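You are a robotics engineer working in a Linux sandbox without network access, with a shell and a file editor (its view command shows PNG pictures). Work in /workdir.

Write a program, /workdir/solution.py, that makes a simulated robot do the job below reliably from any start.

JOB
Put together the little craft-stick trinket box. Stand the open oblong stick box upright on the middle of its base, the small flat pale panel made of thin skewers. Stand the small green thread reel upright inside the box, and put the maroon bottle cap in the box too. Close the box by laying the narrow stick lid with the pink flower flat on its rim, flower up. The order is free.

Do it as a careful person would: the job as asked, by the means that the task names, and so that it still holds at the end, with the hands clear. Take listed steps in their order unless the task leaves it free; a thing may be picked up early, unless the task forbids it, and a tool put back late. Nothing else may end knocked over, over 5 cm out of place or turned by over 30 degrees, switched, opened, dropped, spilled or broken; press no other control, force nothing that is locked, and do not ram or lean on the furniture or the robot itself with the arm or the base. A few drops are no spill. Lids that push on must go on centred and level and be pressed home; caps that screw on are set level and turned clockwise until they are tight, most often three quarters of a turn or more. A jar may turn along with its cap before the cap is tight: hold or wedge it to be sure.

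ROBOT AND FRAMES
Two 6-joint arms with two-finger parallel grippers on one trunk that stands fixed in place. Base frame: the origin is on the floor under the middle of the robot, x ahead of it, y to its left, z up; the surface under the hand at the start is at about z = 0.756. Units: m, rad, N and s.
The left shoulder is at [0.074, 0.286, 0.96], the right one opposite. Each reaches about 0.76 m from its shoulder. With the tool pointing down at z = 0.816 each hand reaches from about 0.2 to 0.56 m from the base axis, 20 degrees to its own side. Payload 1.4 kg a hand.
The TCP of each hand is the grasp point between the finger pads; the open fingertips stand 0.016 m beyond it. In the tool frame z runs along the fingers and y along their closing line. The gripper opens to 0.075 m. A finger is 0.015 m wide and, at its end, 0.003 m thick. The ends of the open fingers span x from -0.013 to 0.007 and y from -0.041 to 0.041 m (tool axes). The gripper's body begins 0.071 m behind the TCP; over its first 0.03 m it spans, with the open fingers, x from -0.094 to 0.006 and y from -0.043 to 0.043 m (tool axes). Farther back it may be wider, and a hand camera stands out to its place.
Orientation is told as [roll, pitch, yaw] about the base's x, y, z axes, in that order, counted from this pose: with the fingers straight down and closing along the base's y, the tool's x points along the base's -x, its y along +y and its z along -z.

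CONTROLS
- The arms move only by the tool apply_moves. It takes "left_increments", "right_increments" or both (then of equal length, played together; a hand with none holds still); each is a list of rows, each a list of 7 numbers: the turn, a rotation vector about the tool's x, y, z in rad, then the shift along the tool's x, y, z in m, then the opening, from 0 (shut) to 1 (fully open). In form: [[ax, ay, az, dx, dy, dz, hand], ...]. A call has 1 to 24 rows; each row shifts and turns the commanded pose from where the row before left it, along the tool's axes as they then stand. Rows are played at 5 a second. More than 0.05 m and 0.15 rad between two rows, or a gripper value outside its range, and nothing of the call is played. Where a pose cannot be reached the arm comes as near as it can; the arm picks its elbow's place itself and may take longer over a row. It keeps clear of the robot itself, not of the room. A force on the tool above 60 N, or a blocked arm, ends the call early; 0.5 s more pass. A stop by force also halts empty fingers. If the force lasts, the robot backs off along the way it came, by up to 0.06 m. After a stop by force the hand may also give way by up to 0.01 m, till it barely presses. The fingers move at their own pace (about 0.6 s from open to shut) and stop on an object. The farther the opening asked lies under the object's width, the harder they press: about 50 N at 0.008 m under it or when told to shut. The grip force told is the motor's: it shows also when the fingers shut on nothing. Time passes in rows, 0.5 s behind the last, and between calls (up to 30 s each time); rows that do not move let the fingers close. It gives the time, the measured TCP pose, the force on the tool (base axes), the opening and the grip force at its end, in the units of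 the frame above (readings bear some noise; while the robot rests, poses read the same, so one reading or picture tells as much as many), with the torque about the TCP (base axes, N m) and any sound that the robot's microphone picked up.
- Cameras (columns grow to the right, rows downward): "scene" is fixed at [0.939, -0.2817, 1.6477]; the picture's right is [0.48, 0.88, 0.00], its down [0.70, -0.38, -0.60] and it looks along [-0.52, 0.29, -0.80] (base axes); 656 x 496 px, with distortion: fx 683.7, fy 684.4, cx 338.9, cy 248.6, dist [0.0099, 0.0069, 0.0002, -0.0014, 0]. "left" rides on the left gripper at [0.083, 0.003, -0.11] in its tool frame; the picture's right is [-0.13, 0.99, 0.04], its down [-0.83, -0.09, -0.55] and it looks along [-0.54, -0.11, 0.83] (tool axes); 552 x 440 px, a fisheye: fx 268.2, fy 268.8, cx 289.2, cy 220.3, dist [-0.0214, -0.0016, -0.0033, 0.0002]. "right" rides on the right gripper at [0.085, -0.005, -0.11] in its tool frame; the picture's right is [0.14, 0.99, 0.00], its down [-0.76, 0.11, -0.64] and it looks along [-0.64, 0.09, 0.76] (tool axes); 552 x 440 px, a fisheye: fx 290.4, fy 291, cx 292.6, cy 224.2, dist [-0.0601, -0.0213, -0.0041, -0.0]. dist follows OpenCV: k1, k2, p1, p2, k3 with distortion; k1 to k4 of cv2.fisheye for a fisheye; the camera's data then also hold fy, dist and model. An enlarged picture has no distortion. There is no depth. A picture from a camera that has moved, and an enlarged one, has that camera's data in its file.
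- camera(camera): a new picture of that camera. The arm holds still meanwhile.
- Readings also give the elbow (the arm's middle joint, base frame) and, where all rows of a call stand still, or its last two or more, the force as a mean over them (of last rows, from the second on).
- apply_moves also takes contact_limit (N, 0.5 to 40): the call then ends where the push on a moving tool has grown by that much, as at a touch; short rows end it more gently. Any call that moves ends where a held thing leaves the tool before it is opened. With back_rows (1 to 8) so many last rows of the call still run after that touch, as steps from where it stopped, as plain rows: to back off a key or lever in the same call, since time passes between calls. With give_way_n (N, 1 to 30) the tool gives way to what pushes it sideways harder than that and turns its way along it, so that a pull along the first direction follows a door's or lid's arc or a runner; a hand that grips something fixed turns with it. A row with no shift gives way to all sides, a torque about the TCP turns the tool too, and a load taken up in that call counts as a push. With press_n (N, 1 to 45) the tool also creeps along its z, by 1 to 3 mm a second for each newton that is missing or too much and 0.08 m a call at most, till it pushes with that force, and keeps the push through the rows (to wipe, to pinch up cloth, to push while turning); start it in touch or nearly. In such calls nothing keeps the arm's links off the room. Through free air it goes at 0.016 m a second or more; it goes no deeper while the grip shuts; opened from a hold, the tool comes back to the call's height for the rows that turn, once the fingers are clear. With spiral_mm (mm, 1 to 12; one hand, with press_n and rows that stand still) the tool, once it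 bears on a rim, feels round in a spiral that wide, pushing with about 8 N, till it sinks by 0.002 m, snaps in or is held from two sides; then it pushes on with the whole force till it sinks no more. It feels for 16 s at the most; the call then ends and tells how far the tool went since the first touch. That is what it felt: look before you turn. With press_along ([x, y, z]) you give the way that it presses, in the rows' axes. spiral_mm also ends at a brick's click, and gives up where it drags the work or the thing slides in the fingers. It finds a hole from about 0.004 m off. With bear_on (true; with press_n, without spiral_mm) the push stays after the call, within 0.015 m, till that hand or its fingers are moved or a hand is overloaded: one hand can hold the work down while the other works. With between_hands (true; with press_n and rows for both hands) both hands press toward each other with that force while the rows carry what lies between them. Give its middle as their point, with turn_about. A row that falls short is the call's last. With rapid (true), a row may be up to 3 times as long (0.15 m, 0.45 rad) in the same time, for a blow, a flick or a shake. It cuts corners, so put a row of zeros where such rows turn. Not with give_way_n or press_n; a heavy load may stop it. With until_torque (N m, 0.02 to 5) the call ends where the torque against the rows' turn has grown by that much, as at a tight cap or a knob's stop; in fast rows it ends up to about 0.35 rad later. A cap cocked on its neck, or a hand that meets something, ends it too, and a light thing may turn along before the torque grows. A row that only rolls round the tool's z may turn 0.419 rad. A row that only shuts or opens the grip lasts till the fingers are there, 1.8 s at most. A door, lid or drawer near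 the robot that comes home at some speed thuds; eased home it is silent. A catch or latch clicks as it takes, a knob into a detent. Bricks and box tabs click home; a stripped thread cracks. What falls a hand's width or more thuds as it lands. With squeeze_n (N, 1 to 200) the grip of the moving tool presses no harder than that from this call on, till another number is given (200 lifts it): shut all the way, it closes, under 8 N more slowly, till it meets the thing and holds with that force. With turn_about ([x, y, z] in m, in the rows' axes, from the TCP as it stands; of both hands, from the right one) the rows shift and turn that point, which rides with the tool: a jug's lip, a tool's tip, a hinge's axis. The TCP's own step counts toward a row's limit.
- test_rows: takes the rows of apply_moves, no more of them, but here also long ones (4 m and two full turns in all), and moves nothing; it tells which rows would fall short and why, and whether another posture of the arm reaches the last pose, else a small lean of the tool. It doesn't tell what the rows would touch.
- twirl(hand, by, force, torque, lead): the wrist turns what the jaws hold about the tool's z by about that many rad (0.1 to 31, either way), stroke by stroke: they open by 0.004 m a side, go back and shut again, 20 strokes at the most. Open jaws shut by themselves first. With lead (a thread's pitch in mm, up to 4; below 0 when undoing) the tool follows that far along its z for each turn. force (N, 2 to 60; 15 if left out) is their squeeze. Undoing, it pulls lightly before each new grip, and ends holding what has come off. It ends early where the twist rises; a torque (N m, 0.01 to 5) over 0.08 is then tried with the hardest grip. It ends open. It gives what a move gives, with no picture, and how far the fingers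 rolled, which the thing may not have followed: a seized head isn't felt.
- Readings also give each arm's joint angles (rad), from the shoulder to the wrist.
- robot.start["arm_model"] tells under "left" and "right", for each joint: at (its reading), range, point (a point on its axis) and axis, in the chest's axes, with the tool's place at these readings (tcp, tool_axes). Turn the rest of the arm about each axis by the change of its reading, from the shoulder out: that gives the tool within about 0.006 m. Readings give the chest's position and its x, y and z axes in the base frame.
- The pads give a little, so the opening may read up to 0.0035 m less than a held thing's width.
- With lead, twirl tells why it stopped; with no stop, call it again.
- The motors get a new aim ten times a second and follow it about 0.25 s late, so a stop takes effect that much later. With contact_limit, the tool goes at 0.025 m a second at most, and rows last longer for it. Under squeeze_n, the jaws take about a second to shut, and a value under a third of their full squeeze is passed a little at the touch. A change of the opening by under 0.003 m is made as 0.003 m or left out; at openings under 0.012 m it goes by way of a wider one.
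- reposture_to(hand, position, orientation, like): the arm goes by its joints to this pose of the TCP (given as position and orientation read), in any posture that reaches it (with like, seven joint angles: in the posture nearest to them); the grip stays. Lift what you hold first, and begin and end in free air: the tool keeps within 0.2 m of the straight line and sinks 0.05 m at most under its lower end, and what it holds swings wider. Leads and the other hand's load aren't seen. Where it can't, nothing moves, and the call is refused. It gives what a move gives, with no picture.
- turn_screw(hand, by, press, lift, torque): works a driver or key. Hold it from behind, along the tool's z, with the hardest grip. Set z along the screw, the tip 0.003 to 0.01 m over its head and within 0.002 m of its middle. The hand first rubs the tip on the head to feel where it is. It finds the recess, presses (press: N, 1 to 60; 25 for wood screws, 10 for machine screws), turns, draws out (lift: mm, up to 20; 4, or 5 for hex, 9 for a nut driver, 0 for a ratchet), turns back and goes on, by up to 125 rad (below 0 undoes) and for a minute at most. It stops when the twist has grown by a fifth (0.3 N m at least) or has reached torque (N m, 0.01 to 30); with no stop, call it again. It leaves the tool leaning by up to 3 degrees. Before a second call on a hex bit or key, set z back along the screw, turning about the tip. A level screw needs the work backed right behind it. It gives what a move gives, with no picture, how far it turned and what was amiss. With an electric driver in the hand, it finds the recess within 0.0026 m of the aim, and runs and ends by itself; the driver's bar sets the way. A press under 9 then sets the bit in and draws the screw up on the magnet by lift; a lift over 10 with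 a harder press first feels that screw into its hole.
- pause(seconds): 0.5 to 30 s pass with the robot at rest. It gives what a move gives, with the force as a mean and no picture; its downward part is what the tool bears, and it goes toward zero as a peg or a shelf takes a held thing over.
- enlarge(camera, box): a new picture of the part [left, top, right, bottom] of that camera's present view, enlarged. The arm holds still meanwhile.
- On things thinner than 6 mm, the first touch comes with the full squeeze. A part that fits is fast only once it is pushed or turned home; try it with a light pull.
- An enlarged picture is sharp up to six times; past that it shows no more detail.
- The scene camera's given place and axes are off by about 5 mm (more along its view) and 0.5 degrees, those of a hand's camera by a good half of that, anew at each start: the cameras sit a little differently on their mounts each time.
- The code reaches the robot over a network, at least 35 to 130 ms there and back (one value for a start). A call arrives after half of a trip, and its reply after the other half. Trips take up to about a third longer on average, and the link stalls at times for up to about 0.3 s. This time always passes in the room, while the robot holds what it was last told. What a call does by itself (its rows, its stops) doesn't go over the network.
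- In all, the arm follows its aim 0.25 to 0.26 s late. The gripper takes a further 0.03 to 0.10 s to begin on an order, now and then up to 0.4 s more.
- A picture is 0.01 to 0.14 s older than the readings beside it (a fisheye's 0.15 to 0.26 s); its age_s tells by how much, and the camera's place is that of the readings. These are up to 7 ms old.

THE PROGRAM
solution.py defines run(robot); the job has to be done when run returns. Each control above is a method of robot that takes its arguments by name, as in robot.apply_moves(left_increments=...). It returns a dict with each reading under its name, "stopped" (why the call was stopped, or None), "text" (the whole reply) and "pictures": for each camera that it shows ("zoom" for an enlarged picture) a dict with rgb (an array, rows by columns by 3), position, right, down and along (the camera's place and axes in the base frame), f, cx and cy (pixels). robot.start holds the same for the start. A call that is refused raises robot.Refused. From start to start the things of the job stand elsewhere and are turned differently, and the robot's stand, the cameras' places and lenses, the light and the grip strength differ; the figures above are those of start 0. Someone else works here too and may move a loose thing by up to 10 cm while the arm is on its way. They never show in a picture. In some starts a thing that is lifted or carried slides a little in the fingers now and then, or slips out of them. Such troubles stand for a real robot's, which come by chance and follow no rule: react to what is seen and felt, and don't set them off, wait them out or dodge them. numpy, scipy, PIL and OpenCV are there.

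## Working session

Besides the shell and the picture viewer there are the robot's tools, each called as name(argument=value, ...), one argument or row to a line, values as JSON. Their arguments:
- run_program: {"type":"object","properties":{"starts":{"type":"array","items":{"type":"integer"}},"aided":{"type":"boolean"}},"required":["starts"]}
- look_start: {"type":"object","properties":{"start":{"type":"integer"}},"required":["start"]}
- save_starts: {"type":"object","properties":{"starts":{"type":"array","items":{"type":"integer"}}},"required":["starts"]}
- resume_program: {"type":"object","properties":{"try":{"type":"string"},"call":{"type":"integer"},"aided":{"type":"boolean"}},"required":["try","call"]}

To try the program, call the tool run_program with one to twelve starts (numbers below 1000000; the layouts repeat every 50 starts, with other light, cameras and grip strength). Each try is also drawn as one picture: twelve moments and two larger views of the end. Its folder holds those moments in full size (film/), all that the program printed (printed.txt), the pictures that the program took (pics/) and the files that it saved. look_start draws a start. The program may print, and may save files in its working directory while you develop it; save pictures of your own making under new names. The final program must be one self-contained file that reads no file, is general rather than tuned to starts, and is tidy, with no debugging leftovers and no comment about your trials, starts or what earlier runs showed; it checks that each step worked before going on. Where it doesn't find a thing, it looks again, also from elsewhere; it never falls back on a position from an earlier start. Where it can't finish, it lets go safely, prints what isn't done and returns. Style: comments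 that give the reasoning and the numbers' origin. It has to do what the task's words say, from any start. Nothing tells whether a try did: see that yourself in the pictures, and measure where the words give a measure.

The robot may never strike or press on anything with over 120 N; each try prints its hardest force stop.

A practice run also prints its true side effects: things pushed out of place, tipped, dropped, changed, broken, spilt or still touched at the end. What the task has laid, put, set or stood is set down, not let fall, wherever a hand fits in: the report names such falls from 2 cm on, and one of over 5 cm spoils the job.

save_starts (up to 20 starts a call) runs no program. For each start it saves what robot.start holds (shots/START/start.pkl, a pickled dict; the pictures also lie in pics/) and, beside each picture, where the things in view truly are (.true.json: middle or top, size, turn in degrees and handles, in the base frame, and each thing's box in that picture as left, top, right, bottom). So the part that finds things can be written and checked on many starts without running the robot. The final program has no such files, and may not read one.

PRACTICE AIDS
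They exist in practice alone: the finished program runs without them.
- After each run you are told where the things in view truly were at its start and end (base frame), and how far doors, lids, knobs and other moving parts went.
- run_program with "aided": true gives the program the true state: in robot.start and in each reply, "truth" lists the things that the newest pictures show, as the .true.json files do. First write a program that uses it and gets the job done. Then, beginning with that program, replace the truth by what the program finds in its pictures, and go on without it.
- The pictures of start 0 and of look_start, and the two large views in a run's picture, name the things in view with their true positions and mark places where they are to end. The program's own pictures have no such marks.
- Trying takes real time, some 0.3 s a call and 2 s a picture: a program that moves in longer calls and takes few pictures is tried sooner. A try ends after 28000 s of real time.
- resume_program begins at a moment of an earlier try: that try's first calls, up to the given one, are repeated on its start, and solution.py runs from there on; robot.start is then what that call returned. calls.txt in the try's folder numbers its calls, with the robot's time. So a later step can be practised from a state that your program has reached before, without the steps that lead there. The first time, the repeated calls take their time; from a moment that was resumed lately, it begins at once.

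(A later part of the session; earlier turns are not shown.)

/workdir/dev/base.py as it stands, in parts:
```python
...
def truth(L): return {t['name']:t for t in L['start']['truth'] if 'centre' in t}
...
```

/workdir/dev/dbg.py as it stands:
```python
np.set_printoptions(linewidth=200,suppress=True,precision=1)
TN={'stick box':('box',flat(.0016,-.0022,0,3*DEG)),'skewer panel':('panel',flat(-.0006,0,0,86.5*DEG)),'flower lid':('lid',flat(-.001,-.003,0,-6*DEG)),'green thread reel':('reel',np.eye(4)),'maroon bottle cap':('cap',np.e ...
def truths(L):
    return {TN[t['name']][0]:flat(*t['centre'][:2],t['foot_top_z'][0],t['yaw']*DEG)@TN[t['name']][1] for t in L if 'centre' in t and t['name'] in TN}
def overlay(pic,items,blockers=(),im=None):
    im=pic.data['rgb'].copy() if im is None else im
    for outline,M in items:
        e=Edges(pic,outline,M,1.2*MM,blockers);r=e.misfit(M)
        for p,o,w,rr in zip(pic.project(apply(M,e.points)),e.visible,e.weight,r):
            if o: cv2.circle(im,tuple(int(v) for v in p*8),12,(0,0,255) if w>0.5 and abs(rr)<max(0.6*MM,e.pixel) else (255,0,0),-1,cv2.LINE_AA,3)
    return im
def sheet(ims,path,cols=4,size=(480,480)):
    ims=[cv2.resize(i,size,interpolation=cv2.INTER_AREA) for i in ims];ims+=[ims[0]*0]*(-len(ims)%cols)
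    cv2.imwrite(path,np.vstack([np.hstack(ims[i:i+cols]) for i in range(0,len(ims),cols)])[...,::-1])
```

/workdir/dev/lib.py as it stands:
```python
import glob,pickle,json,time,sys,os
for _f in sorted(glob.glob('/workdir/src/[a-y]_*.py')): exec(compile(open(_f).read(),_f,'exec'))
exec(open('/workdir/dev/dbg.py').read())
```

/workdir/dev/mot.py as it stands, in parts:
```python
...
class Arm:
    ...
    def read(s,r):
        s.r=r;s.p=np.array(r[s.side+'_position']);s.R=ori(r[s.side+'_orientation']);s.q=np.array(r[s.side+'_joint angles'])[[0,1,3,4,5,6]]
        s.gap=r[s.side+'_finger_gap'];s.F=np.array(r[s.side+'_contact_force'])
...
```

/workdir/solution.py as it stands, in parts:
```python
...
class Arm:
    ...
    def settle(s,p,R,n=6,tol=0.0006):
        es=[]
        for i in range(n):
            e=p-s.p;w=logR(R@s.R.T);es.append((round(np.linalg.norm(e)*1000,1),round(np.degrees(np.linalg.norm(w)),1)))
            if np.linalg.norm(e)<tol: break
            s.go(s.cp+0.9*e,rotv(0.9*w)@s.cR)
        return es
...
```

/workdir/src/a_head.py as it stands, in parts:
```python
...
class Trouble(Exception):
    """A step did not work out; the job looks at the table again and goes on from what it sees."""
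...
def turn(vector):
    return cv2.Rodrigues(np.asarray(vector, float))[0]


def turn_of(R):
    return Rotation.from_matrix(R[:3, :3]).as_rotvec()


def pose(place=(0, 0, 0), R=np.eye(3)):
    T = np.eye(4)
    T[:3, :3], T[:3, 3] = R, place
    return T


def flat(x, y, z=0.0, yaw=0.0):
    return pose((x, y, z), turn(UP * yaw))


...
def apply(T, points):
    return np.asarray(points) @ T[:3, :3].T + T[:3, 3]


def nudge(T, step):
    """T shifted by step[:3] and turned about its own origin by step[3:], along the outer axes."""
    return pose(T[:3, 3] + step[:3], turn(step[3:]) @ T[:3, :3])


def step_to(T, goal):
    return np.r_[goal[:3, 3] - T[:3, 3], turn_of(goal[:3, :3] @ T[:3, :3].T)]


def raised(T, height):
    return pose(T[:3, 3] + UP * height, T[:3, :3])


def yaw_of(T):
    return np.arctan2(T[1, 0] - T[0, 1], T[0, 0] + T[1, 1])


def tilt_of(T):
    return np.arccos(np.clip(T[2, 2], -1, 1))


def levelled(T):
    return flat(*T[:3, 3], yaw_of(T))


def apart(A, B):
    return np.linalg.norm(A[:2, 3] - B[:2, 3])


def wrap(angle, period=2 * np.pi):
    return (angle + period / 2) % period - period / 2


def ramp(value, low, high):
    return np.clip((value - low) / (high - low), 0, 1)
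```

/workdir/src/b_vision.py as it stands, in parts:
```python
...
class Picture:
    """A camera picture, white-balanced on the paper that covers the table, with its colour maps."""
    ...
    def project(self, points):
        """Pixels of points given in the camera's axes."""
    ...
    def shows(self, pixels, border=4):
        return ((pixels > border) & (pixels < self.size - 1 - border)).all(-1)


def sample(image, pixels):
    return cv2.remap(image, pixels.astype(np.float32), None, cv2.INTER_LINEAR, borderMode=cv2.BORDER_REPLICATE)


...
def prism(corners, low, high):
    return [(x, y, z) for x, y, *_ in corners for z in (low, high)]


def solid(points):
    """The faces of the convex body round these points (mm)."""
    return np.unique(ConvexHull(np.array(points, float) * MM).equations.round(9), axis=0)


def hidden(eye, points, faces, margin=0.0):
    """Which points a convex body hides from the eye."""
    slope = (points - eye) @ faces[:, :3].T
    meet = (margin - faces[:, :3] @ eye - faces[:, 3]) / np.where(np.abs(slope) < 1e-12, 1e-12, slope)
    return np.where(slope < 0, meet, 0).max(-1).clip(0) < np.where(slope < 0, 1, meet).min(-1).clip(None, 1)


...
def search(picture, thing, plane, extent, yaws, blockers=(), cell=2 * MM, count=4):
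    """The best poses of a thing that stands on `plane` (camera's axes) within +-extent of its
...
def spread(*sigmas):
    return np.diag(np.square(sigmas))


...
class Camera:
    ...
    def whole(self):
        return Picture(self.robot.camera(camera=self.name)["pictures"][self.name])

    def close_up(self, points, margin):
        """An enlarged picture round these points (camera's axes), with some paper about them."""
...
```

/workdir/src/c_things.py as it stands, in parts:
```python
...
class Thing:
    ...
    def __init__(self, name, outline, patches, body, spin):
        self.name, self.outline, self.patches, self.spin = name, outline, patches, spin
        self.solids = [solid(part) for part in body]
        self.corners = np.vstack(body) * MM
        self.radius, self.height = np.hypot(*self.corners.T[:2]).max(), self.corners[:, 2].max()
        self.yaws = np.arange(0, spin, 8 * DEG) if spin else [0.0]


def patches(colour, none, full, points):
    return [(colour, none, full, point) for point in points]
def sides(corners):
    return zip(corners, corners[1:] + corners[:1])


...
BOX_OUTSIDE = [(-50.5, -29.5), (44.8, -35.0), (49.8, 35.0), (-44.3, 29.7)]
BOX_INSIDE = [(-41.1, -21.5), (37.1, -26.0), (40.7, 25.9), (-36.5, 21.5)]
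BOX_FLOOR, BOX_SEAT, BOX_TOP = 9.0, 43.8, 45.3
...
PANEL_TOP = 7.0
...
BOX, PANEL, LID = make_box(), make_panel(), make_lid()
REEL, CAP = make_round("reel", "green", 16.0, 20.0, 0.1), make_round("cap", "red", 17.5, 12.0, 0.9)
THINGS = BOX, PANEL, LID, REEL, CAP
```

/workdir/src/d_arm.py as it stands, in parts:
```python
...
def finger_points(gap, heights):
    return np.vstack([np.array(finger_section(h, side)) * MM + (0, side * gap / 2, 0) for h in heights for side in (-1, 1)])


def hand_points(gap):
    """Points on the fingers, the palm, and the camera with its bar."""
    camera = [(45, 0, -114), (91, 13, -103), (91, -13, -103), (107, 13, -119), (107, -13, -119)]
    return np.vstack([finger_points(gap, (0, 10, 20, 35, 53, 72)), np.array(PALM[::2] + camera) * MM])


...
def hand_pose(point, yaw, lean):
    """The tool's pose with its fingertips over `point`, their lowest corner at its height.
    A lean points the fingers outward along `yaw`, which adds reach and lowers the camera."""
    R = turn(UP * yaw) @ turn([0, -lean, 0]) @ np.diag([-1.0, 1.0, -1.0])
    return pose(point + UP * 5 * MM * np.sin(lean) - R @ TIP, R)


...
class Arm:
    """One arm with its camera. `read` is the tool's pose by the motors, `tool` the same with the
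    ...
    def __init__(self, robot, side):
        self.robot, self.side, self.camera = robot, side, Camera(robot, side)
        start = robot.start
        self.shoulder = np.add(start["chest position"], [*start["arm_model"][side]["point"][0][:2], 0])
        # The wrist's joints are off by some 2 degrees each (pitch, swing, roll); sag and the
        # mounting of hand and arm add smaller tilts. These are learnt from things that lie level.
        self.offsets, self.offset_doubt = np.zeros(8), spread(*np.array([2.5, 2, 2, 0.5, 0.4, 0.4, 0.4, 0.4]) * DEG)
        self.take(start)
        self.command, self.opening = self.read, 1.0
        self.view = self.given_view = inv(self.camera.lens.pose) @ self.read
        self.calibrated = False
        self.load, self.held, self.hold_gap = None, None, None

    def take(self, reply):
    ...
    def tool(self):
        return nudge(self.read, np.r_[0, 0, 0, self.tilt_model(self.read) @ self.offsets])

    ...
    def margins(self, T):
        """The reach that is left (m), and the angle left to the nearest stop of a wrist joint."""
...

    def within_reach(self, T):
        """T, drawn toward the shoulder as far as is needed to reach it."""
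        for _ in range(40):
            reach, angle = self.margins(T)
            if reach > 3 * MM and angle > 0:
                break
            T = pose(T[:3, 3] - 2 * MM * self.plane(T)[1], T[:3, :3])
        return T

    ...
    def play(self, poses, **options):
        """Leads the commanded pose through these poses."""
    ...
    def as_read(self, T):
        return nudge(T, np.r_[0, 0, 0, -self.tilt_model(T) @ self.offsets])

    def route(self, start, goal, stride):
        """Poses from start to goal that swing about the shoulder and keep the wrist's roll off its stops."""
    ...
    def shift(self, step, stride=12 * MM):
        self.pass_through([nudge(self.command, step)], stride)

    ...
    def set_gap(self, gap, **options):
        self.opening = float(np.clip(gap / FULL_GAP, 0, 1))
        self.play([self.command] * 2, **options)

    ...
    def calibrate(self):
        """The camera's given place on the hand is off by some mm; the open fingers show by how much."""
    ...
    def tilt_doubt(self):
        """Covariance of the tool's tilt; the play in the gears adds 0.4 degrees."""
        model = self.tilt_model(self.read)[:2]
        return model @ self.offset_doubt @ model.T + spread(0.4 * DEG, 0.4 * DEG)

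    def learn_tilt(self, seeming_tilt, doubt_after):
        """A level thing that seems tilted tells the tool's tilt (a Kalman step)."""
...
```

```bash
cd /workdir; cat > src/e_plan.py <<'E'
# ---------------------------------------------------------------- the table

class Ground:
    """How high things stand on the table, from one scene picture. What is not paper is taken as
    an obstacle: narrow ones are low, like the peg; wide ones reach as high as the picture allows."""

    CELL, CORNER, SHAPE = 4 * MM, np.array([0.25, -0.7]), (160, 350)

    def __init__(self, picture, places):
        self.places, self.level, self.cache = dict(places), TABLE_LEVEL, {}
        grid = np.dstack([np.indices(self.SHAPE).transpose(1, 2, 0) * self.CELL + self.CORNER,
                          np.full(self.SHAPE, self.level)])

        def covered(height):
            pixels = picture.project(apply(inv(picture.pose), grid + UP * height))
            return ~picture.shows(pixels, 0) | (sample(picture.maps["paper"], pixels) < 0.5)

        foot = covered(0)
        for thing, place in places.items():
            for faces in thing.solids:
                foot &= ~hidden(apply(inv(place), picture.pose[:3, 3]), apply(inv(place), grid), faces, 8 * MM)
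        narrow, wide = (cv2.morphologyEx(foot.astype(np.uint8), cv2.MORPH_OPEN, disc) > 0
                        for disc in (np.ones((2, 2)), self.disc(14 * MM)))
        # What shows before a good stretch of paper has begun is the floor, not something on the table.
        wide &= np.cumsum(~foot, axis=0) * self.CELL > 0.15
        self.clutter = np.where(narrow, 15 * MM, 0).astype(np.float32)
        for height in np.arange(20, 110, 10) * MM:
            self.clutter[wide] = height
            wide &= covered(height)

    def disc(self, radius):
        size = 2 * round(radius / self.CELL) + 1
        return cv2.getStructuringElement(cv2.MORPH_ELLIPSE, (size, size))

    def height_at(self, points, margin, without):
        """The highest obstacle within `margin` of each point."""
        if (margin, without) not in self.cache:
            heights = self.clutter.copy()
            for thing, place in self.places.items():
                for part in thing.body if thing not in without else ():
                    corners = apply(place, part)
                    cells = ((corners[:, :2] - self.CORNER) / self.CELL).round().astype(np.int32)
                    patch = cv2.fillConvexPoly(np.zeros_like(heights), cv2.convexHull(cells[:, ::-1].copy()), 1.0)
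                    heights = np.maximum(heights, patch * np.float32(corners[:, 2].max() - self.level))
            self.cache[margin, without] = cv2.dilate(heights, self.disc(margin))
        cells = ((points[..., :2] - self.CORNER) / self.CELL).round().astype(int).clip(0, np.array(self.SHAPE) - 1)
        return self.cache[margin, without][cells[..., 0], cells[..., 1]]

    def overlap(self, hands, points, margin, without):
        """How far the hand (`points`, tool axes) would have to rise to pass over all obstacles."""
        spots = points @ hands[..., :3, :3].swapaxes(-1, -2) + hands[..., None, :3, 3]
        heights = self.height_at(spots, margin, without)
        return np.where(heights > 0, heights + self.level - spots[..., 2], -1).max(-1)

    def free_spots(self, thing):
        """Places with room for the thing, with a cost for tight ones. They lie between the
        things of the job, which makes sure that they are on the table."""
        hull = cv2.convexHull(np.float32([place[:2, 3] for place in self.places.values()]))
        points = np.mgrid[0.3:0.7:0.02, -0.4:0.4:0.02].reshape(2, -1).T
        points = points[[cv2.pointPolygonTest(hull, tuple(point), True) > 0 for point in points]]
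        spots = np.array([flat(*point, self.level, yaw) for point in points for yaw in TURNS]).reshape(-1, 4, 4)
        cover = thing.footprint @ spots[:, :3, :3].swapaxes(1, 2) + spots[:, None, :3, 3]
        cost = sum(price * (self.height_at(cover, margin * MM, (thing,)).max(1) > 0)
                   for margin, price in ((12, NEVER), (20, 3), (28, 1), (44, 0.3)))
        return spots[cost < NEVER], cost[cost < NEVER]


# ---------------------------------------------------------------- ways to hold and to put each thing

TABLE_LEVEL = 0.76  # within 1 cm; the hands' cameras tell the rest
NEVER = 1000.0
TURNS = np.arange(0, 360, 15) * DEG
LEANS = np.arange(0, 51, 10) * DEG


class Grip:
    """The hand's pose in the thing's frame, the gap to come with, the width held, and a cost."""

    def __init__(self, point, yaw, lean, gap, width, cost):
        self.hand = hand_pose(np.array(point) * MM, yaw, lean)
        self.tip, self.gap, self.width = point[2] * MM, gap * MM, width * MM
        # The camera must stay 30 mm over the table; it sees less well the lower it gets.
        self.cost = cost + NEVER * (apply(self.hand, hand_points(0)[-5:])[:, 2].min() < 30 * MM) + 2 * ramp(lean, 0.3, 0.9) ** 2


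def box_grips():
    """By one wall, with the fingertips clear of what is inside, or across the whole box."""
    grips = []
    for a, b in sides(list((np.array(BOX_OUTSIDE) + BOX_INSIDE) / 2)):
        yaw, long = np.arctan2(*(b - a)[::-1]), np.linalg.norm(b - a) > 70
        for share in (0.3, 0.5, 0.7) if long else (0.5,):
            grips += [Grip((*(a + share * (b - a)), 33), yaw + back, lean, 24, 8.7, 0.5 + abs(share - 0.5))
                      for back in (0, np.pi) for lean in LEANS]
    return grips + [Grip((x, 0, 28), back, lean, 75, 64.6 + 0.115 * x, abs(x) / 50)
                    for x in (-25, 0) for back in (0, np.pi) for lean in LEANS]


def lid_grips():
    """By the plate's long edges, with the fingertips on the table and as near to the heavy end
    as the fingers can be without touching the flower, which begins at x = 12 and is 28 high."""
    grips = []
    for lean in LEANS:
        for yaw, spill in ((0, 7 + 28 * np.tan(max(42 * DEG - lean, 0))), (np.pi, 5 + 28 * np.tan(lean))):
            for x in {min(10 - spill, -4), -30}:
                grips.append(Grip((x, 0, 0), yaw, lean, 58, 40.3 + 0.11 * x, -x / 40 + 2 * lean))
    return grips


GRIPS = {
    BOX: box_grips(),
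    LID: lid_grips(),
    # The box is too narrow for whole fingers, so these two are held by their top 6 to 8 mm:
    # the reel from both sides, the cap by its wall.
    REEL: [Grip((0, 0, 12), 0, lean, 48, 32, 0) for lean in LEANS],
    CAP: [Grip((0, side * 16.5, 6), 0, lean, 16, 2.5, 0) for lean in LEANS for side in (-1, 1)],
}


class Goal:
    """Where a thing is to go: a choice of poses, with costs, in the frame of what it is put on."""

    def __init__(self, base, poses, costs=0.0):
        self.base, self.poses, self.costs = base, np.array(poses), np.zeros(len(poses)) + costs

    def costs_with(self, grips, gap):
        """Cost of each pose with each grip (hand poses), by the room left between fingers and rim."""
        cost = self.costs[:, None] + np.zeros(len(grips))
        if self.base is BOX and self.poses[0, 2, 3] < BOX_SEAT * MM / 2:
            hands = self.poses[:, None] @ grips
            points = finger_points(gap + 2 * MM, range(0, 48, 2)) @ hands[..., :3, :3].swapaxes(-1, -2) + hands[..., None, :3, 3]
            room = -(points @ BOX_WELL[:, :3].T + BOX_WELL[:, 3]).max(-1)
            room = np.where(points[..., 2] < BOX_TOP * MM, room, 1).min(-1)
            cost += 3 * ramp(room, 4 * MM, -2 * MM) ** 2 + 10 * ramp(room, -1 * MM, -8 * MM) + NEVER * (room < -8 * MM)
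        return cost


def in_box(x):
    return Goal(BOX, [flat(x * MM, 0, BOX_FLOOR * MM, yaw * DEG) for yaw in range(0, 360, 10)])


BOX_WELL = solid(prism(BOX_INSIDE, -100, 200))
# The box is 77 long inside: the cap (35) goes in the narrow end and the reel (32) in the wide one,
# where the fingers fit beside it. The box's feet only just fit on the panel and the lid only rests
# on the short rim sticks, so both go lengthwise; a few degrees off are allowed where reach is short.
GOALS = {
    CAP: in_box(-19),
    REEL: in_box(20),
    BOX: Goal(PANEL, [flat(0, 0, PANEL_TOP * MM, (end + off) * DEG) for end in (0, 180) for off in (0, -4, 4, -8, 8)],
              [0, 0.5, 0.5, 2, 2] * 2),
    LID: Goal(BOX, [flat(0, 0, BOX_SEAT * MM, (end + off) * DEG) for end in (0, 180) for off in (0, -4, 4)],
              [0, 1, 1, 0.5, 1.5, 1.5]),
}


# ---------------------------------------------------------------- choosing the next move

class Planner:
    """Chooses arm, grip and place by costs for stretch and for tight room. A thing that no one
    grip can take to its goal is first set down where another grip or the other hand can."""

    HANDLING = 2.5  # the cost of one more pick and put

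    def __init__(self, arms, ground, failures):
        self.arms, self.ground, self.failures = arms, ground, failures

    def stances(self, arm, places, grips, gap, without):
        """Cost of holding a thing at each of the places with each of the grips (hand poses)."""
        hands = places[..., None, :, :] @ grips
        cost = arm.strain(hands)
        able = cost < NEVER
        points = hand_points(gap)
        for margin, price in ((4, 10), (12, 2), (24, 0.5)):
            cost[able] += price * ramp(self.ground.overlap(hands[able], points, margin * MM, without), -6 * MM, 6 * MM)
        return cost

    def at(self, thing, places, goal=None):
        """Costs as [place, arm, grip] of holding the thing at the places or, given a goal, at its
        best pose on a base that stands at the places."""
        grips = GRIPS[thing]
        cost = np.zeros((len(places), len(self.arms), len(grips)))
        for gap, width in {(grip.gap, round(grip.width, 2) if goal else 0) for grip in grips}:
            some = [k for k, grip in enumerate(grips) if (grip.gap, round(grip.width, 2) if goal else 0) == (gap, width)]
            hands = np.array([grips[k].hand for k in some])
            for a, arm in enumerate(self.arms):
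                if goal is None:
                    cost[:, a, some] = self.stances(arm, places, hands, gap, (thing,))
                    continue
                extra = goal.costs_with(hands, grips[some[0]].width)
                for k, hand, own in zip(some, hands, extra.T):
                    best = np.argsort(own)[:12]
                    cost[:, a, k] = (self.stances(arm, places, goal.poses[best] @ hand, gap, (thing, goal.base)) + own[best]).min(1)
        return cost

    def source(self, thing):
        """The ways the thing may count as turned where it is, and the costs of taking it there."""
        place = self.ground.places[thing]
        places = np.array([place] if thing.spin else [flat(*place[:3, 3], yaw) for yaw in TURNS])
        cost = self.at(thing, places) + [grip.cost for grip in GRIPS[thing]] + self.HANDLING
        for (a, k), count in self.failures.get(thing, {}).items():
            cost[:, a, k] += 1.5 * count
        return places, cost

    def target(self, thing):
        return self.at(thing, self.ground.places[GOALS[thing].base][None], GOALS[thing])[0]

    def stopovers(self, thing, start):
        """Free spots with their [spot, arm, grip] costs of getting there and of leaving again."""
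        spots, tight = self.ground.free_spots(thing)
        stance = self.at(thing, spots)
        if not thing.spin:
            same = (np.abs(spots[:, None, :2, 3] - spots[:, :2, 3]) < MM).all(-1)
            leave = np.array([stance[row].min(0) for row in same]).reshape(stance.shape)
        else:
            leave = stance
        return spots, start + stance + tight[:, None, None], leave + [grip.cost for grip in GRIPS[thing]] + self.HANDLING

    def move(self, thing):
        """The best move toward the thing's goal, as (cost, thing, arm, grip, place taken from, goal)."""
        places, source = self.source(thing)
        start, end = source.min(0), self.target(thing)
        options = [((start + end).min(), start + end, GOALS[thing])]
        if options[0][0] > 2 * self.HANDLING + start.min():
            spots, there, leave = self.stopovers(thing, start)
            totals = there.min((1, 2), initial=NEVER) + (leave + end).min((1, 2), initial=NEVER)
            options += [(totals[s], there[s], Goal(None, spots[s:s + 1])) for s in np.argsort(totals)[:1]]
        return self.choose(thing, places, source, options)

    def choose(self, thing, places, source, options):
        total, costs, goal = min(options, key=lambda option: option[0])
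        a, k = np.unravel_index(costs.argmin(), costs.shape)
        return total, thing, a, k, places[source[:, a, k].argmin()], goal

    def move_to_fill(self, things):
        """The next move toward having these things in the box. Fingers fit in it only at a few
        angles, so the box is first taken to wherever filling it and going on is easiest."""
        def filling(boxes):
            total = 0
            for thing in things:
                start, end = self.source(thing)[1].min(0), self.at(thing, boxes, GOALS[thing])
                total += np.minimum((start + end).min((1, 2)), start.min() + 2 * self.HANDLING + end.min((1, 2)))
            return total

        def onward(leave):
            return np.minimum((leave + end).min((1, 2)), leave.min((1, 2)) + 2 * self.HANDLING + end.min())

        places, source = self.source(BOX)
        end, panel = self.target(BOX), self.ground.places[PANEL]
        on_panel = stands_on(places[0], panel)
        stay = filling(places)[0] + (0 if on_panel else onward(source)[0])
        options = [(NEVER, source[0], None)]
        if stay > (len(things) + 1) * self.HANDLING:
            spots, there, leave = self.stopovers(BOX, source[0])
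            totals = there.min((1, 2), initial=NEVER) + filling(spots) + onward(leave)
            options += [(totals[s], there[s], Goal(None, spots[s:s + 1])) for s in np.argsort(totals)[:1]]
            for seat, extra in zip(GOALS[BOX].poses, GOALS[BOX].costs):
                there = source[0] + self.at(BOX, panel[None], Goal(PANEL, [seat], extra))[0]
                options.append((there.min() + filling((panel @ seat)[None])[0], there, Goal(PANEL, [seat])))
        best = self.choose(BOX, places, source, options)
        note("fill plan: stay", round(stay, 1), "move", [round(o[0], 1) for o in options[1:]])
        return best if best[0] < stay - 1 else self.move(things[0])


def stands_on(box, panel):
    """The box's feet are all on the panel while it is within 9 mm of the middle and 11 degrees of lengthwise."""
    return apart(box, panel) < 9 * MM and abs(wrap(yaw_of(box) - yaw_of(panel), np.pi)) < 11 * DEG


E
python - <<'E'
s=open('/workdir/src/c_things.py').read()
s=s.replace("""        self.corners = np.vstack(body) * MM
""","""        self.body = [np.array(part) * MM for part in body]
        self.corners = np.vstack(self.body)
""")
s=s.replace("""        self.yaws = np.arange(0, spin, 8 * DEG) if spin else [0.0]
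""","""        self.yaws = np.arange(0, spin, 8 * DEG) if spin else [0.0]
        grid = np.mgrid[-64:65:8, -64:65:8, 1:2].reshape(3, -1).T * MM
        self.footprint = np.vstack([self.corners, grid[(grid @ self.solids[0][:, :3].T + self.solids[0][:, 3] < 0).all(1)]])
""")
open('/workdir/src/c_things.py','w').write(s)
s=open('/workdir/src/d_arm.py').read()
s=s.replace("""    def within_reach(self, T):""","""    def strain(self, hands):
        \"\"\"Cost of working at these poses (in the scene camera's frame) and 3 cm over them.\"\"\"
        hands = hands.copy()
        hands[..., :3, 3] += self.bias
        camera_x = hands[..., 0, 3] + hands[..., 0, :3] @ np.array([0.107, 0, -0.119])
        near = np.minimum(np.linalg.norm(self.plane(hands)[0][..., :2], axis=-1), camera_x)
        low = self.margins(hands)
        hands[..., 2, 3] += 30 * MM
        reach, angle = np.minimum(low, self.margins(hands))
        cost = 3 * ramp(reach, 45 * MM, 5 * MM) ** 2 + ramp(angle, 15 * DEG, 3 * DEG) + 2 * ramp(near, 0.24, 0.19)
        return np.where((reach < 5 * MM) | (angle < 3 * DEG) | (near < 0.19), NEVER, cost)

    def within_reach(self, T):""")
s=s.replace("""        self.calibrated = False
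""","""        self.calibrated = False
        self.bias = np.zeros(3)  # from where the scene camera sees a thing to where this arm finds it
""")
open('/workdir/src/d_arm.py','w').write(s)
E
cat >> dev/dbg.py <<'E'
def note(*a,**k):
    if not os.environ.get('QUIET'): print(*a)
E
cat > dev/t8.py <<'E'
exec(open('/workdir/dev/lib.py').read())
ims=[]
for s in map(int,sys.argv[1:]):
    class R: start=pickle.load(open(f'shots/{s}/start.pkl','rb'))
    pic=Picture(R.start['pictures']['scene']);places={}
    T=truths(json.load(open(f'shots/{s}/pics/000_scene.true.json'))['things'])
    for th in THINGS:
        plane=flat(*T[th.name][:2,3],0.76);places[th]=plane@search(pic,th,inv(pic.pose)@plane,(0.03,0.03),th.yaws)[0][1]
    arms=[Arm(R,'left'),Arm(R,'right')];t0=time.time();g=Ground(pic,places);done=set();out=f'{s:2d}'
    im=np.clip(g.height_at(np.dstack(np.indices(g.SHAPE))*g.CELL+g.CORNER,0.0,())*4000,0,255).astype(np.uint8);im=np.dstack([im]*3)
    for it in range(9):
        g.cache={};P=Planner(arms,g,{});miss=[t for t in (CAP,REEL) if t not in done]
        m=P.move_to_fill(miss) if miss else P.move(BOX) if not stands_on(g.places[BOX],g.places[PANEL]) else P.move(LID)
        total,th,a,k,src,goal=m;gr=GRIPS[th][k];lean=(np.pi-tilt_of(gr.hand))/DEG
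        base=g.places[goal.base] if goal.base else np.eye(4)
        c=P.stances(arms[a],base@goal.poses,gr.hand[None],gr.gap,(th,goal.base))[:,0]+goal.costs_with(gr.hand[None],gr.width)[:,0]
        dst=base@goal.poses[c.argmin()];c0=P.stances(arms[a],src[None],gr.hand[None],gr.gap,(th,))[0,0]
        out+=f' | {th.name}>{goal.base.name if goal.base else "spot"} {"LR"[a]}{lean:.0f}{"o" if gr.gap>0.07 else ""} {c0:.1f}+{c.min():.1f}'
        if total>=NEVER: out+=' IMPOSSIBLE';break
        if not goal.base: cv2.polylines(im,[cv2.convexHull(((apply(dst,th.corners)[:,:2]-g.CORNER)/g.CELL)[:,::-1].astype(np.int32))],True,(255,0,0))
        if goal.base is BOX: done.add(th);del g.places[th]
        else: g.places[th]=dst
        if LID in done: break
    print(out,round(time.time()-t0),flush=True);ims.append(im[::-1,::-1][:,40:-40])
sheet(ims,'dev/a.png',5,(378,224))
E
QUIET=1 timeout 550 python dev/t8.py 0 1 2 3 4 5 6 7 8 9
```

```text
 0 | box>spot R20o 0.0+0.0 | cap>box L30 0.0+0.0 | reel>box L20 0.0+0.4 | box>panel R30 0.0+0.1 | lid>box R0 0.0+1000.0 IMPOSSIBLE 9
 1 | box>spot R30 0.0+0.0 | cap>box L30 0.0+0.0 | reel>box L20 0.0+0.4 | box>panel L30 0.0+0.0 | lid>box R40 2.5+0.5 6
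 2 | box>spot R10o 0.0+0.0 | cap>box L20 0.0+0.0 | reel>box L20 0.4+0.6 | box>panel L30o 0.0+0.3 | lid>box L30 0.1+1.7 7
 3 | box>panel R30o 0.2+0.0 | cap>box L20 0.0+0.2 | reel>box L30 0.0+3.8 | lid>box R20 0.0+0.7 5
 4 | box>panel R30o 0.0+0.0 | cap>box L30 0.0+0.0 | reel>box L20 0.0+1.9 | lid>box R20 6.2+2.7 4
 5 | box>panel R20 0.0+0.0 | cap>box L30 0.0+0.0 | reel>box R40 0.4+2.8 | lid>box R0 0.0+0.8 6
 6 | box>spot R30o 0.0+0.0 | cap>box L20 0.0+0.0 | reel>box L30 0.0+1.6 | box>panel R30 0.0+0.4 | lid>box R40 0.0+3.7 8
 7 | box>spot R0o 0.0+0.0 | cap>box L20 0.0+0.1 | reel>box L20 0.0+1.1 | box>panel R30o 0.0+0.0 | lid>box R30 0.0+0.0 6
 8 | box>panel L30o 0.0+0.0 | cap>box L10 0.0+0.0 | reel>box L20 0.0+1.0 | lid>box L10 0.0+0.0 3
 9 | box>spot R20 0.0+0.0 | cap>box L20 0.0+0.0 | reel>box L30 0.6+1.7 | box>panel R30 0.0+0.0 | lid>box R0 0.0+1000.0 IMPOSSIBLE 9
```

```bash
cd /workdir; cat > src/f_job.py <<'E'
# ---------------------------------------------------------------- the job

GOOD_FIT = 0.5  # share of an outline on edges; the right thing gives 0.7 or more, a wrong one under 0.4
SQUEEZE = {BOX: 25, LID: 25, REEL: 15, CAP: 12}


def level_doubt(across, upward, tilt, thing, yaw=6 * DEG):
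    doubt = spread(across, across, upward, 0, 0, yaw if thing.spin else 1e-4)
    doubt[3:5, 3:5] = tilt
    return doubt


def recognise(camera, view, thing, guesses, doubt, blockers=(), margin=15 * MM):
    """The first of the guesses at which an enlarged picture shows the thing, as (pose, covariance)."""
    for guess in guesses:
        picture = camera.close_up(apply(view @ guess, thing.corners), margin)
        place, after, share = fit(picture, thing.outline, view, guess, doubt, blockers)
        note("  fit", camera.name, thing.name, round(share, 2), step_to(guess, place) / np.repeat([MM, DEG], 3), picture=picture, items=[(thing.outline, view @ place)], blockers=blockers)
        if share > GOOD_FIT and abs(place[2, 3] - guess[2, 3]) < 3.5 * np.sqrt(doubt[2, 2]):
            return place, after
    return None, None


class Job:
    def __init__(self, robot):
        self.arms = [Arm(robot, "left"), Arm(robot, "right")]
        self.scene = Camera(robot, "scene")
        self.places, self.inside, self.failures = {}, set(), {}
        self.closed = False

    # -- the view from the scene camera

    def park(self, arm):
        """Beside its shoulder the arm is out of the other's way and of the scene camera's view."""
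        yaw = np.sign(arm.shoulder[1]) * 65 * DEG
        goal = hand_pose(arm.shoulder + turn(UP * yaw) @ [0.29, 0, 0], yaw, 0)
        if np.linalg.norm(arm.read[:3, 3] - goal[:3, 3]) > 0.03:
            path = arm.route(arm.tool, goal, 35 * MM)
            rise = np.minimum(np.arange(len(path)) * 30 * MM, goal[2, 3] - arm.tool[2, 3])
            arm.play([arm.command] + self.ease(arm, [arm.within_reach(raised(T, max(0, arm.tool[2, 3] + up - T[2, 3])))
                                                     for T, up in zip(path, rise)]))

    @staticmethod
    def ease(arm, path):
        """The path as commands: the lead that the command has over the tool fades on the way."""
        lead = step_to(arm.as_read(path[0]), arm.command)
        poses = [nudge(arm.as_read(T), lead * max(0, 1 - k / 5)) for k, T in enumerate(path)]
        rows = []
        for a, b in zip(poses, poses[1:]):
            step = step_to(a, b)
            count = int(max(np.linalg.norm(step[:3]) / 0.045, np.linalg.norm(step[3:]) / 0.14)) + 1
            rows += [nudge(a, step * (k + 1) / count) for k in range(count)]
        return rows

    def survey(self):
        for arm in self.arms:
            self.park(arm)
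        picture = self.scene.whole()
        view, places = inv(picture.pose), {}
        for thing in (BOX, LID, PANEL, REEL, CAP):
            if thing in self.inside or (thing is LID and self.closed):
                continue
            blockers = [(view @ place, faces) for other, place in places.items() for faces in other.solids]
            table = flat(0.52, 0, TABLE_LEVEL)
            guesses = [table @ place for _, place in search(picture, thing, view @ table, (0.28, 0.52), thing.yaws)]
            guesses = [guess for guess in guesses if all(apart(guess, place) > 45 * MM for place in places.values())]
            if thing is PANEL and PANEL in self.places:
                guesses = [self.places[PANEL]] + guesses
            place, _ = recognise(self.scene, view, thing, guesses, level_doubt(0.01, 0.01, spread(DEG / 2, DEG / 2), thing), blockers)
            if place is None:
                raise Trouble(f"the {thing.name} is not to be seen")
            places[thing] = self.on_level(picture.pose[:3, 3], place, TABLE_LEVEL + PANEL_TOP * MM * (thing is BOX and self.seated))
        self.places, self.ground = places, Ground(picture, places)

    seated = False

    @staticmethod
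    def on_level(eye, place, level):
        """From afar a thing's distance is unsure, so it is put where its ray meets the level it stands on."""
        ray = place[:3, 3] - eye
        return flat(*(eye + ray * (level - eye[2]) / ray[2]), yaw_of(place))

    # -- the view from a hand

    def look(self, arm, thing, guess, first=False):
        """Where a thing that lies level near the guess is for this arm. A first look searches
        12 cm round, since things get moved, and at three levels, since the arm's height is unsure."""
        view, blockers = arm.view @ inv(arm.tool), arm.blockers()
        doubt = level_doubt(0.008, 0.008 if first else 0.004, arm.tilt_doubt(), thing)
        place, after = (None, None) if first else recognise(arm.camera, view, thing, [guess], doubt, blockers)
        if place is None:
            picture, found = arm.camera.whole(), []
            for level in (-12 * MM, 0, 12 * MM) if first else (0,):
                plane = raised(guess, level)
                found += [(score - 2 * apart(spot, pose()), plane @ spot)
                          for score, spot in search(picture, thing, view @ plane, (0.12, 0.12), thing.yaws, blockers, count=2)]
            note("  search", thing.name, [(round(float(s), 2), (step_to(guess, g)[:3] / MM).round().tolist()) for s, g in sorted(found, key=lambda f: -f[0])[:3]], picture=picture)
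            guesses = [guess for _, guess in sorted(found, key=lambda f: -f[0])[:4]]
            place, after = recognise(arm.camera, view, thing, guesses, doubt, blockers)
        if place is None:
            raise Trouble(f"the {thing.name} is not where it was")
        in_hand = inv(arm.tool) @ place
        if thing in (BOX, LID, REEL):
            arm.learn_tilt(turn_of(place[:3, :3] @ turn(-UP * yaw_of(place)))[:2], after[3:5, 3:5])
        place = levelled(arm.tool @ in_hand)
        if thing is PANEL and abs(wrap(yaw_of(place) - yaw_of(guess))) > np.pi / 2:
            place = place @ flat(0, 0, 0, np.pi)
        note("look", thing.name, truth=(arm, thing, place))
        return place if thing.spin else flat(*place[:3, 3], yaw_of(guess))

    def first_look(self, arm, thing, place):
        guess = pose(place[:3, 3] + arm.bias, place[:3, :3])
        seen = self.look(arm, thing, guess, first=True)
        if apart(seen, guess) > 35 * MM or abs(wrap(yaw_of(seen) - yaw_of(guess))) > 12 * DEG:
            raise Trouble(f"the {thing.name} has been moved")
        arm.bias = seen[:3, 3] - place[:3, 3]
        return seen

    def check_hold(self, arm):
        """Makes sure that the thing is still in the fingers, and finds how it sits there now."""
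        thing = arm.load
        if arm.gap < arm.hold_gap - min(6 * MM, 0.6 * arm.hold_gap):
            arm.load = None
            raise Trouble(f"the {thing.name} slipped out")
        doubt = spread(4 * MM, 1.5 * MM, 4 * MM, 2 * DEG, 5 * DEG, 2 * DEG)
        place, _ = recognise(arm.camera, arm.view, thing, [arm.held], doubt, arm.blockers(with_load=False))
        if place is not None:
            arm.held = place
        note("hold", thing.name, round(arm.gap / MM, 1), truth=(arm, thing, arm.tool @ arm.held))

    # -- moving about

    def travel(self, arm, goal, without, floor=0.0):
        """Takes the hand to the goal, passing over what stands in between; a load stays as low as it can."""
        path = arm.route(arm.tool, goal, 10 * MM)
        points = hand_points(arm.gap)
        if arm.load:
            points = np.vstack([points, apply(arm.held, arm.load.footprint)])
        hands = np.array(path)
        hands[:, :3, 3] -= arm.bias
        need = np.maximum(self.ground.overlap(hands, points, 16 * MM, without) + 12 * MM, floor - hands[:, 2, 3]).clip(0)
        steps = np.arange(len(path))
        lift = (need - 6 * MM * np.abs(steps[:, None] - steps)).max(1)
        stride = 2 if arm.load else 3
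        path = [arm.within_reach(raised(T, up)) for T, up in zip(path, lift)]
        arm.play(self.ease(arm, [arm.tool] + path[:-1:stride] + [path[-1], arm.within_reach(goal)]))

    def line_up(self, arm, thing, seen, hand_in_thing, height, tolerance):
        """Brings the hand to `height` over its pose on the thing, by looking and correcting."""
        for _ in range(4):
            arm.settle(arm.within_reach(raised(seen @ hand_in_thing(), height)), tolerance)
            seen = self.look(arm, thing, seen)
            miss = step_to(arm.tool, arm.within_reach(raised(seen @ hand_in_thing(), height)))
            note("  miss", miss / np.repeat([MM, DEG], 3))
            if np.linalg.norm(miss[:3]) < 1.5 * tolerance and np.linalg.norm(miss[3:]) < 18 * tolerance:
                break
        return seen

    def pick(self, arm, thing, grip, place):
        arm.opening = 1.0 if not arm.calibrated else grip.gap / FULL_GAP
        hand = pose(arm.bias) @ place @ grip.hand
        self.travel(arm, raised(hand, 70 * MM - grip.tip), ())
        if not arm.calibrated:
            arm.calibrate()
        seen = self.first_look(arm, thing, place)
        if arm.margins(seen @ grip.hand)[0] < 2 * MM:
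            raise Trouble(f"the {thing.name} is farther off than it seemed")
        arm.set_gap(grip.gap, squeeze_n=SQUEEZE[thing])
        over = 12 * MM + (0 if thing is LID else thing.height - grip.tip)
        seen = self.line_up(arm, thing, seen, lambda: grip.hand, over, 1.5 * MM)
        if thing is LID:
            seen = self.line_up(arm, thing, seen, lambda: grip.hand, 4 * MM, 1.5 * MM)
            arm.shift(np.r_[step_to(arm.tool, raised(seen @ grip.hand, -4 * MM))[:3], 0, 0, 0], 3 * MM)
            seen = self.look(arm, thing, seen)
        else:
            seen = self.line_up(arm, thing, seen, lambda: grip.hand, 0, 1.2 * MM)
        note("  at grip", step_to(arm.tool, seen @ grip.hand) / np.repeat([MM, DEG], 3))
        arm.set_gap(0)
        arm.set_gap(0)
        note("  gap", arm.gap / MM, "expected", grip.width / MM)
        held = inv(arm.tool) @ seen
        held[1, 3] = inv(grip.hand)[1, 3]
        arm.load, arm.held, arm.hold_gap = thing, held, arm.gap
        arm.settle(arm.within_reach(raised(arm.tool, 15 * MM)), 4 * MM, 3)
        self.check_hold(arm)

    def best_pose(self, arm, goal, base):
        """The goal's pose that is best for the way in which the thing is held."""
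        grip = inv(arm.held)[None]
        cost = Planner([arm], self.ground, {}).stances(arm, base @ goal.poses, grip, arm.gap + 6 * MM, (arm.load, goal.base))
        cost += goal.costs_with(grip, arm.gap)
        if cost.min() >= NEVER:
            raise Trouble(f"the {arm.load.name} cannot be put there with this grip")
        return goal.poses[cost.argmin()]

    def put(self, arm, goal):
        thing, base = arm.load, goal.base
        place = self.places[base] if base else pose()
        seat = self.best_pose(arm, goal, place)
        seen = pose(arm.bias) @ place
        over = 10 * MM + (base.height - seat[2, 3] if base else 5 * MM)
        if base:
            # Stop short of the base, where the load does not hide it.
            path = arm.route(arm.tool, seen @ seat @ inv(arm.held), 10 * MM)
            clear = [T for T in path if apart(T @ arm.held, seen) > base.radius + thing.radius]
            stop = clear[-1] if clear else path[0]
            self.travel(arm, raised(stop, seen[2, 3] + base.height + 10 * MM - (stop @ arm.held)[2, 3]), (thing,))
            self.check_hold(arm)
            seen = self.first_look(arm, base, place)
            seat = self.best_pose(arm, goal, pose(-arm.bias) @ seen)
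        self.travel(arm, raised(seen @ seat @ inv(arm.held), over), (thing, base))
        self.check_hold(arm)
        if base:
            seen = self.line_up(arm, base, seen, lambda: seat @ inv(arm.held), over, 1.5 * MM)
            if over > 20 * MM:
                seen = self.line_up(arm, base, seen, lambda: seat @ inv(arm.held), over / 2, 1.2 * MM)
            seen = self.line_up(arm, base, seen, lambda: seat @ inv(arm.held), 4 * MM, 1.2 * MM)
        else:
            arm.settle(raised(seen @ seat @ inv(arm.held), 6 * MM), 2 * MM)
        arm.shift(np.r_[0, 0, step_to(arm.tool, seen @ seat @ inv(arm.held))[2] - (3 if base else 7) * MM, 0, 0, 0], 3 * MM)
        if base:
            seen = self.look(arm, base, seen)
        note("  at seat", step_to(arm.tool, seen @ seat @ inv(arm.held)) / np.repeat([MM, DEG], 3), truth=(arm, thing, arm.tool @ arm.held))
        self.let_go(arm, over)

    def let_go(self, arm, over):
        arm.set_gap(arm.gap + (4 if arm.load is REEL else 8) * MM)
        arm.load, top = None, raised(arm.tool, over + 25 * MM)
        for height in (-over - 19 * MM, -over / 2 - 10 * MM, 0):
            arm.settle(arm.within_reach(raised(top, height)), 2 * MM, 2)

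    def step(self):
        self.survey()
        self.seated = stands_on(self.places[BOX], self.places[PANEL])
        planner, missing = Planner(self.arms, self.ground, self.failures), [t for t in (CAP, REEL) if t not in self.inside]
        if not missing and self.seated and self.closed:
            return True
        cost, thing, a, k, place, goal = planner.move_to_fill(missing) if missing else planner.move(LID if self.seated else BOX)
        note("MOVE", thing.name, "to", goal.base.name if goal.base else goal.poses[0][:2, 3] * 100, self.arms[a].side, "lean", round((np.pi - tilt_of(GRIPS[thing][k].hand)) / DEG), "gap", GRIPS[thing][k].gap, "cost", round(cost, 1), GRIPS[thing][k].hand[:3, 3] / MM)
        if cost >= NEVER:
            raise SystemExit
        self.pick(self.arms[a], thing, GRIPS[thing][k], place)
        self.put(self.arms[a], goal)
        self.seated = self.seated or goal.base is PANEL
        if goal.base is BOX:
            self.closed = thing is LID
            self.inside |= {thing} - {LID}


def run(robot):
    job = Job(robot)
    for _ in range(8):
        try:
            if job.step():
                break
        except Trouble as trouble:
            print(trouble)
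            if any(arm.load for arm in job.arms):
                break
E
cat > dev/wrap.py <<'E'


import pickle,os,json,time
exec(open('/workdir/dev/dbg.py').read()) if False else None
E
cat > dev/wrap.py <<'E'
import pickle,os,json,time
LOG=dict(n=0,truth={},calls=0,ims=[],robot=None,clock=0,lines=[])
def note(*a,picture=None,items=(),blockers=(),truth=None):
    s=' '.join(str(x) for x in a)
    if picture is not None:
        LOG['n']+=1;s+=f' #{LOG["n"]}'
        cv2.imwrite(f'v{LOG["n"]:03d}.jpg',overlay(picture,items,blockers)[...,::-1])
    if truth is not None and truth[1].name in LOG['truth']:
        arm,th,P=truth;t=LOG['truth'][th.name];s+=f' | true {t[:3,3]*1e3} yaw {yaw_of(t)/DEG:.0f} tilt {LOG.get("tilt",{}).get(th.name)} err {(P[:3,3]-t[:3,3])*1e3} esttilt {tilt_of(P)/DEG:.1f}'
    LOG['lines'].append(f'[{LOG["calls"]} {LOG["clock"]:.0f}s] '+s)
class Spy:
    def __init__(s,robot): s.r=robot;s.start=robot.start;s.Refused=robot.Refused;s.see(robot.start)
    def see(s,r):
        if r.get('truth'):
            LOG['truth'].update(truths(r['truth']));LOG.setdefault('tilt',{}).update({TN[t['name']][0]:t.get('tilt') for t in r['truth'] if t['name'] in TN and 'centre' in t})
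        LOG['clock']=r.get('clock',LOG['clock'])
    def __getattr__(s,name):
        def call(**k):
            r=getattr(s.r,name)(**k);LOG['calls']+=1;s.see(r)
            if name=='apply_moves' and ('short' in r['text'] or r['stopped'] or 'sound' in r['text'].lower()): note('TEXT',r['text'].split('\n')[0][:300],[l for l in r['text'].split('\n') if 'sound' in l.lower()])
            return r
        return call
_run=run
_print=print
def print(*a): note('PRINT',*a);_print(*a)
def run(robot):
    try: _run(Spy(robot))
    except SystemExit: note('EXIT')
    finally: open('log.txt','w').write('\n'.join(LOG['lines'])+'\n')
E
cat > dev/build.sh <<'E'
#!/bin/bash
cd /workdir
cat src/[a-y]_*.py > solution.py
if [ "$1" = final ]; then sed -i '/^ *note(/d' solution.py; else cat dev/dbg.py $1 dev/wrap.py >> solution.py; fi
python -m py_compile solution.py
E
chmod +x dev/build.sh; dev/build.sh
```

```text
(no output)
```

run_program(
  starts=[8],
  aided=true,
)

```text
start 8: the program ran to its end; ended at 253 s after 294 calls; force stops 0; side effects: box lid is still touched; picture: runs/009_start8/film.png
truly, at the start (base frame, m): stick box middle [0.492, -0.031, 0.78], turned 8.0 degrees; middle of the skewer panel, across the skewers top [0.5, 0.082, 0.765], turned -81.0 degrees; green thread reel middle [0.515, 0.272, 0.768], turned 75.0 degrees; stick box top [0.493, -0.033, 0.767], turned 12.0 degrees; maroon bottle cap middle [0.475, 0.33, 0.764], turned 24.0 degrees; flower lid middle [0.344, -0.008, 0.771], turned -76.0 degrees; peg lever middle [0.347, 0.242, 0.768], turned to -0.0 degrees (shut 0.0, open 16.0); clamping peg middle [0.346, 0.249, 0.761], turned -84.0 degrees; skewer panel middle [0.5, 0.082, 0.761], turned -81.0 degrees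; pen stand with a star middle [0.642, 0.213, 0.799], turned -136.0 degrees
truly, at the end (base frame, m): stick box middle [0.501, 0.089, 0.787], turned 4.0 degrees; green thread reel middle [0.522, 0.089, 0.784], turned 83.0 degrees; stick box top [0.501, 0.087, 0.774], turned 9.0 degrees; maroon bottle cap middle [0.484, 0.081, 0.78], turned -42.0 degrees; flower lid middle [0.5, 0.088, 0.824], turned 15.0 degrees; skewer panel middle [0.499, 0.085, 0.761], turned -79.0 degrees; pen stand with a star middle [0.642, 0.213, 0.799], turned -136.0 degrees; peg lever middle [0.347, 0.242, 0.768], turned to -0.0 degrees (shut 0.0, open 16.0); clamping peg middle [0.346, 0.249, 0.761], turned -84.0 degrees; square stick pot middle [0.731, 0.118, 0.781], turned -127.0 degrees; wood chip middle [0.692, -0.144, 0.836], turned -109.0 degrees; braided stick pot middle [0.738, 0.275, 0.884], turned -74.0 degrees; small brown stand middle [0.793, 0.232, 0.795], turned -106.0 degrees; olive lattice basket middle [0.787, 0.239, 0.855], turned -106.0 degrees; green turf mat middle [0.805, -0.098, 0.831], turned -84.0 degrees; pink-lined stick pot middle [0.803, 0.273, 0.881], turned -74.0 degrees
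truly, parts that move: peg lever turns from 0 (shut) to 16 (open) degrees: -0 at the start, -0 to -0 on the way, -0 at the end
the box is not where it was
```

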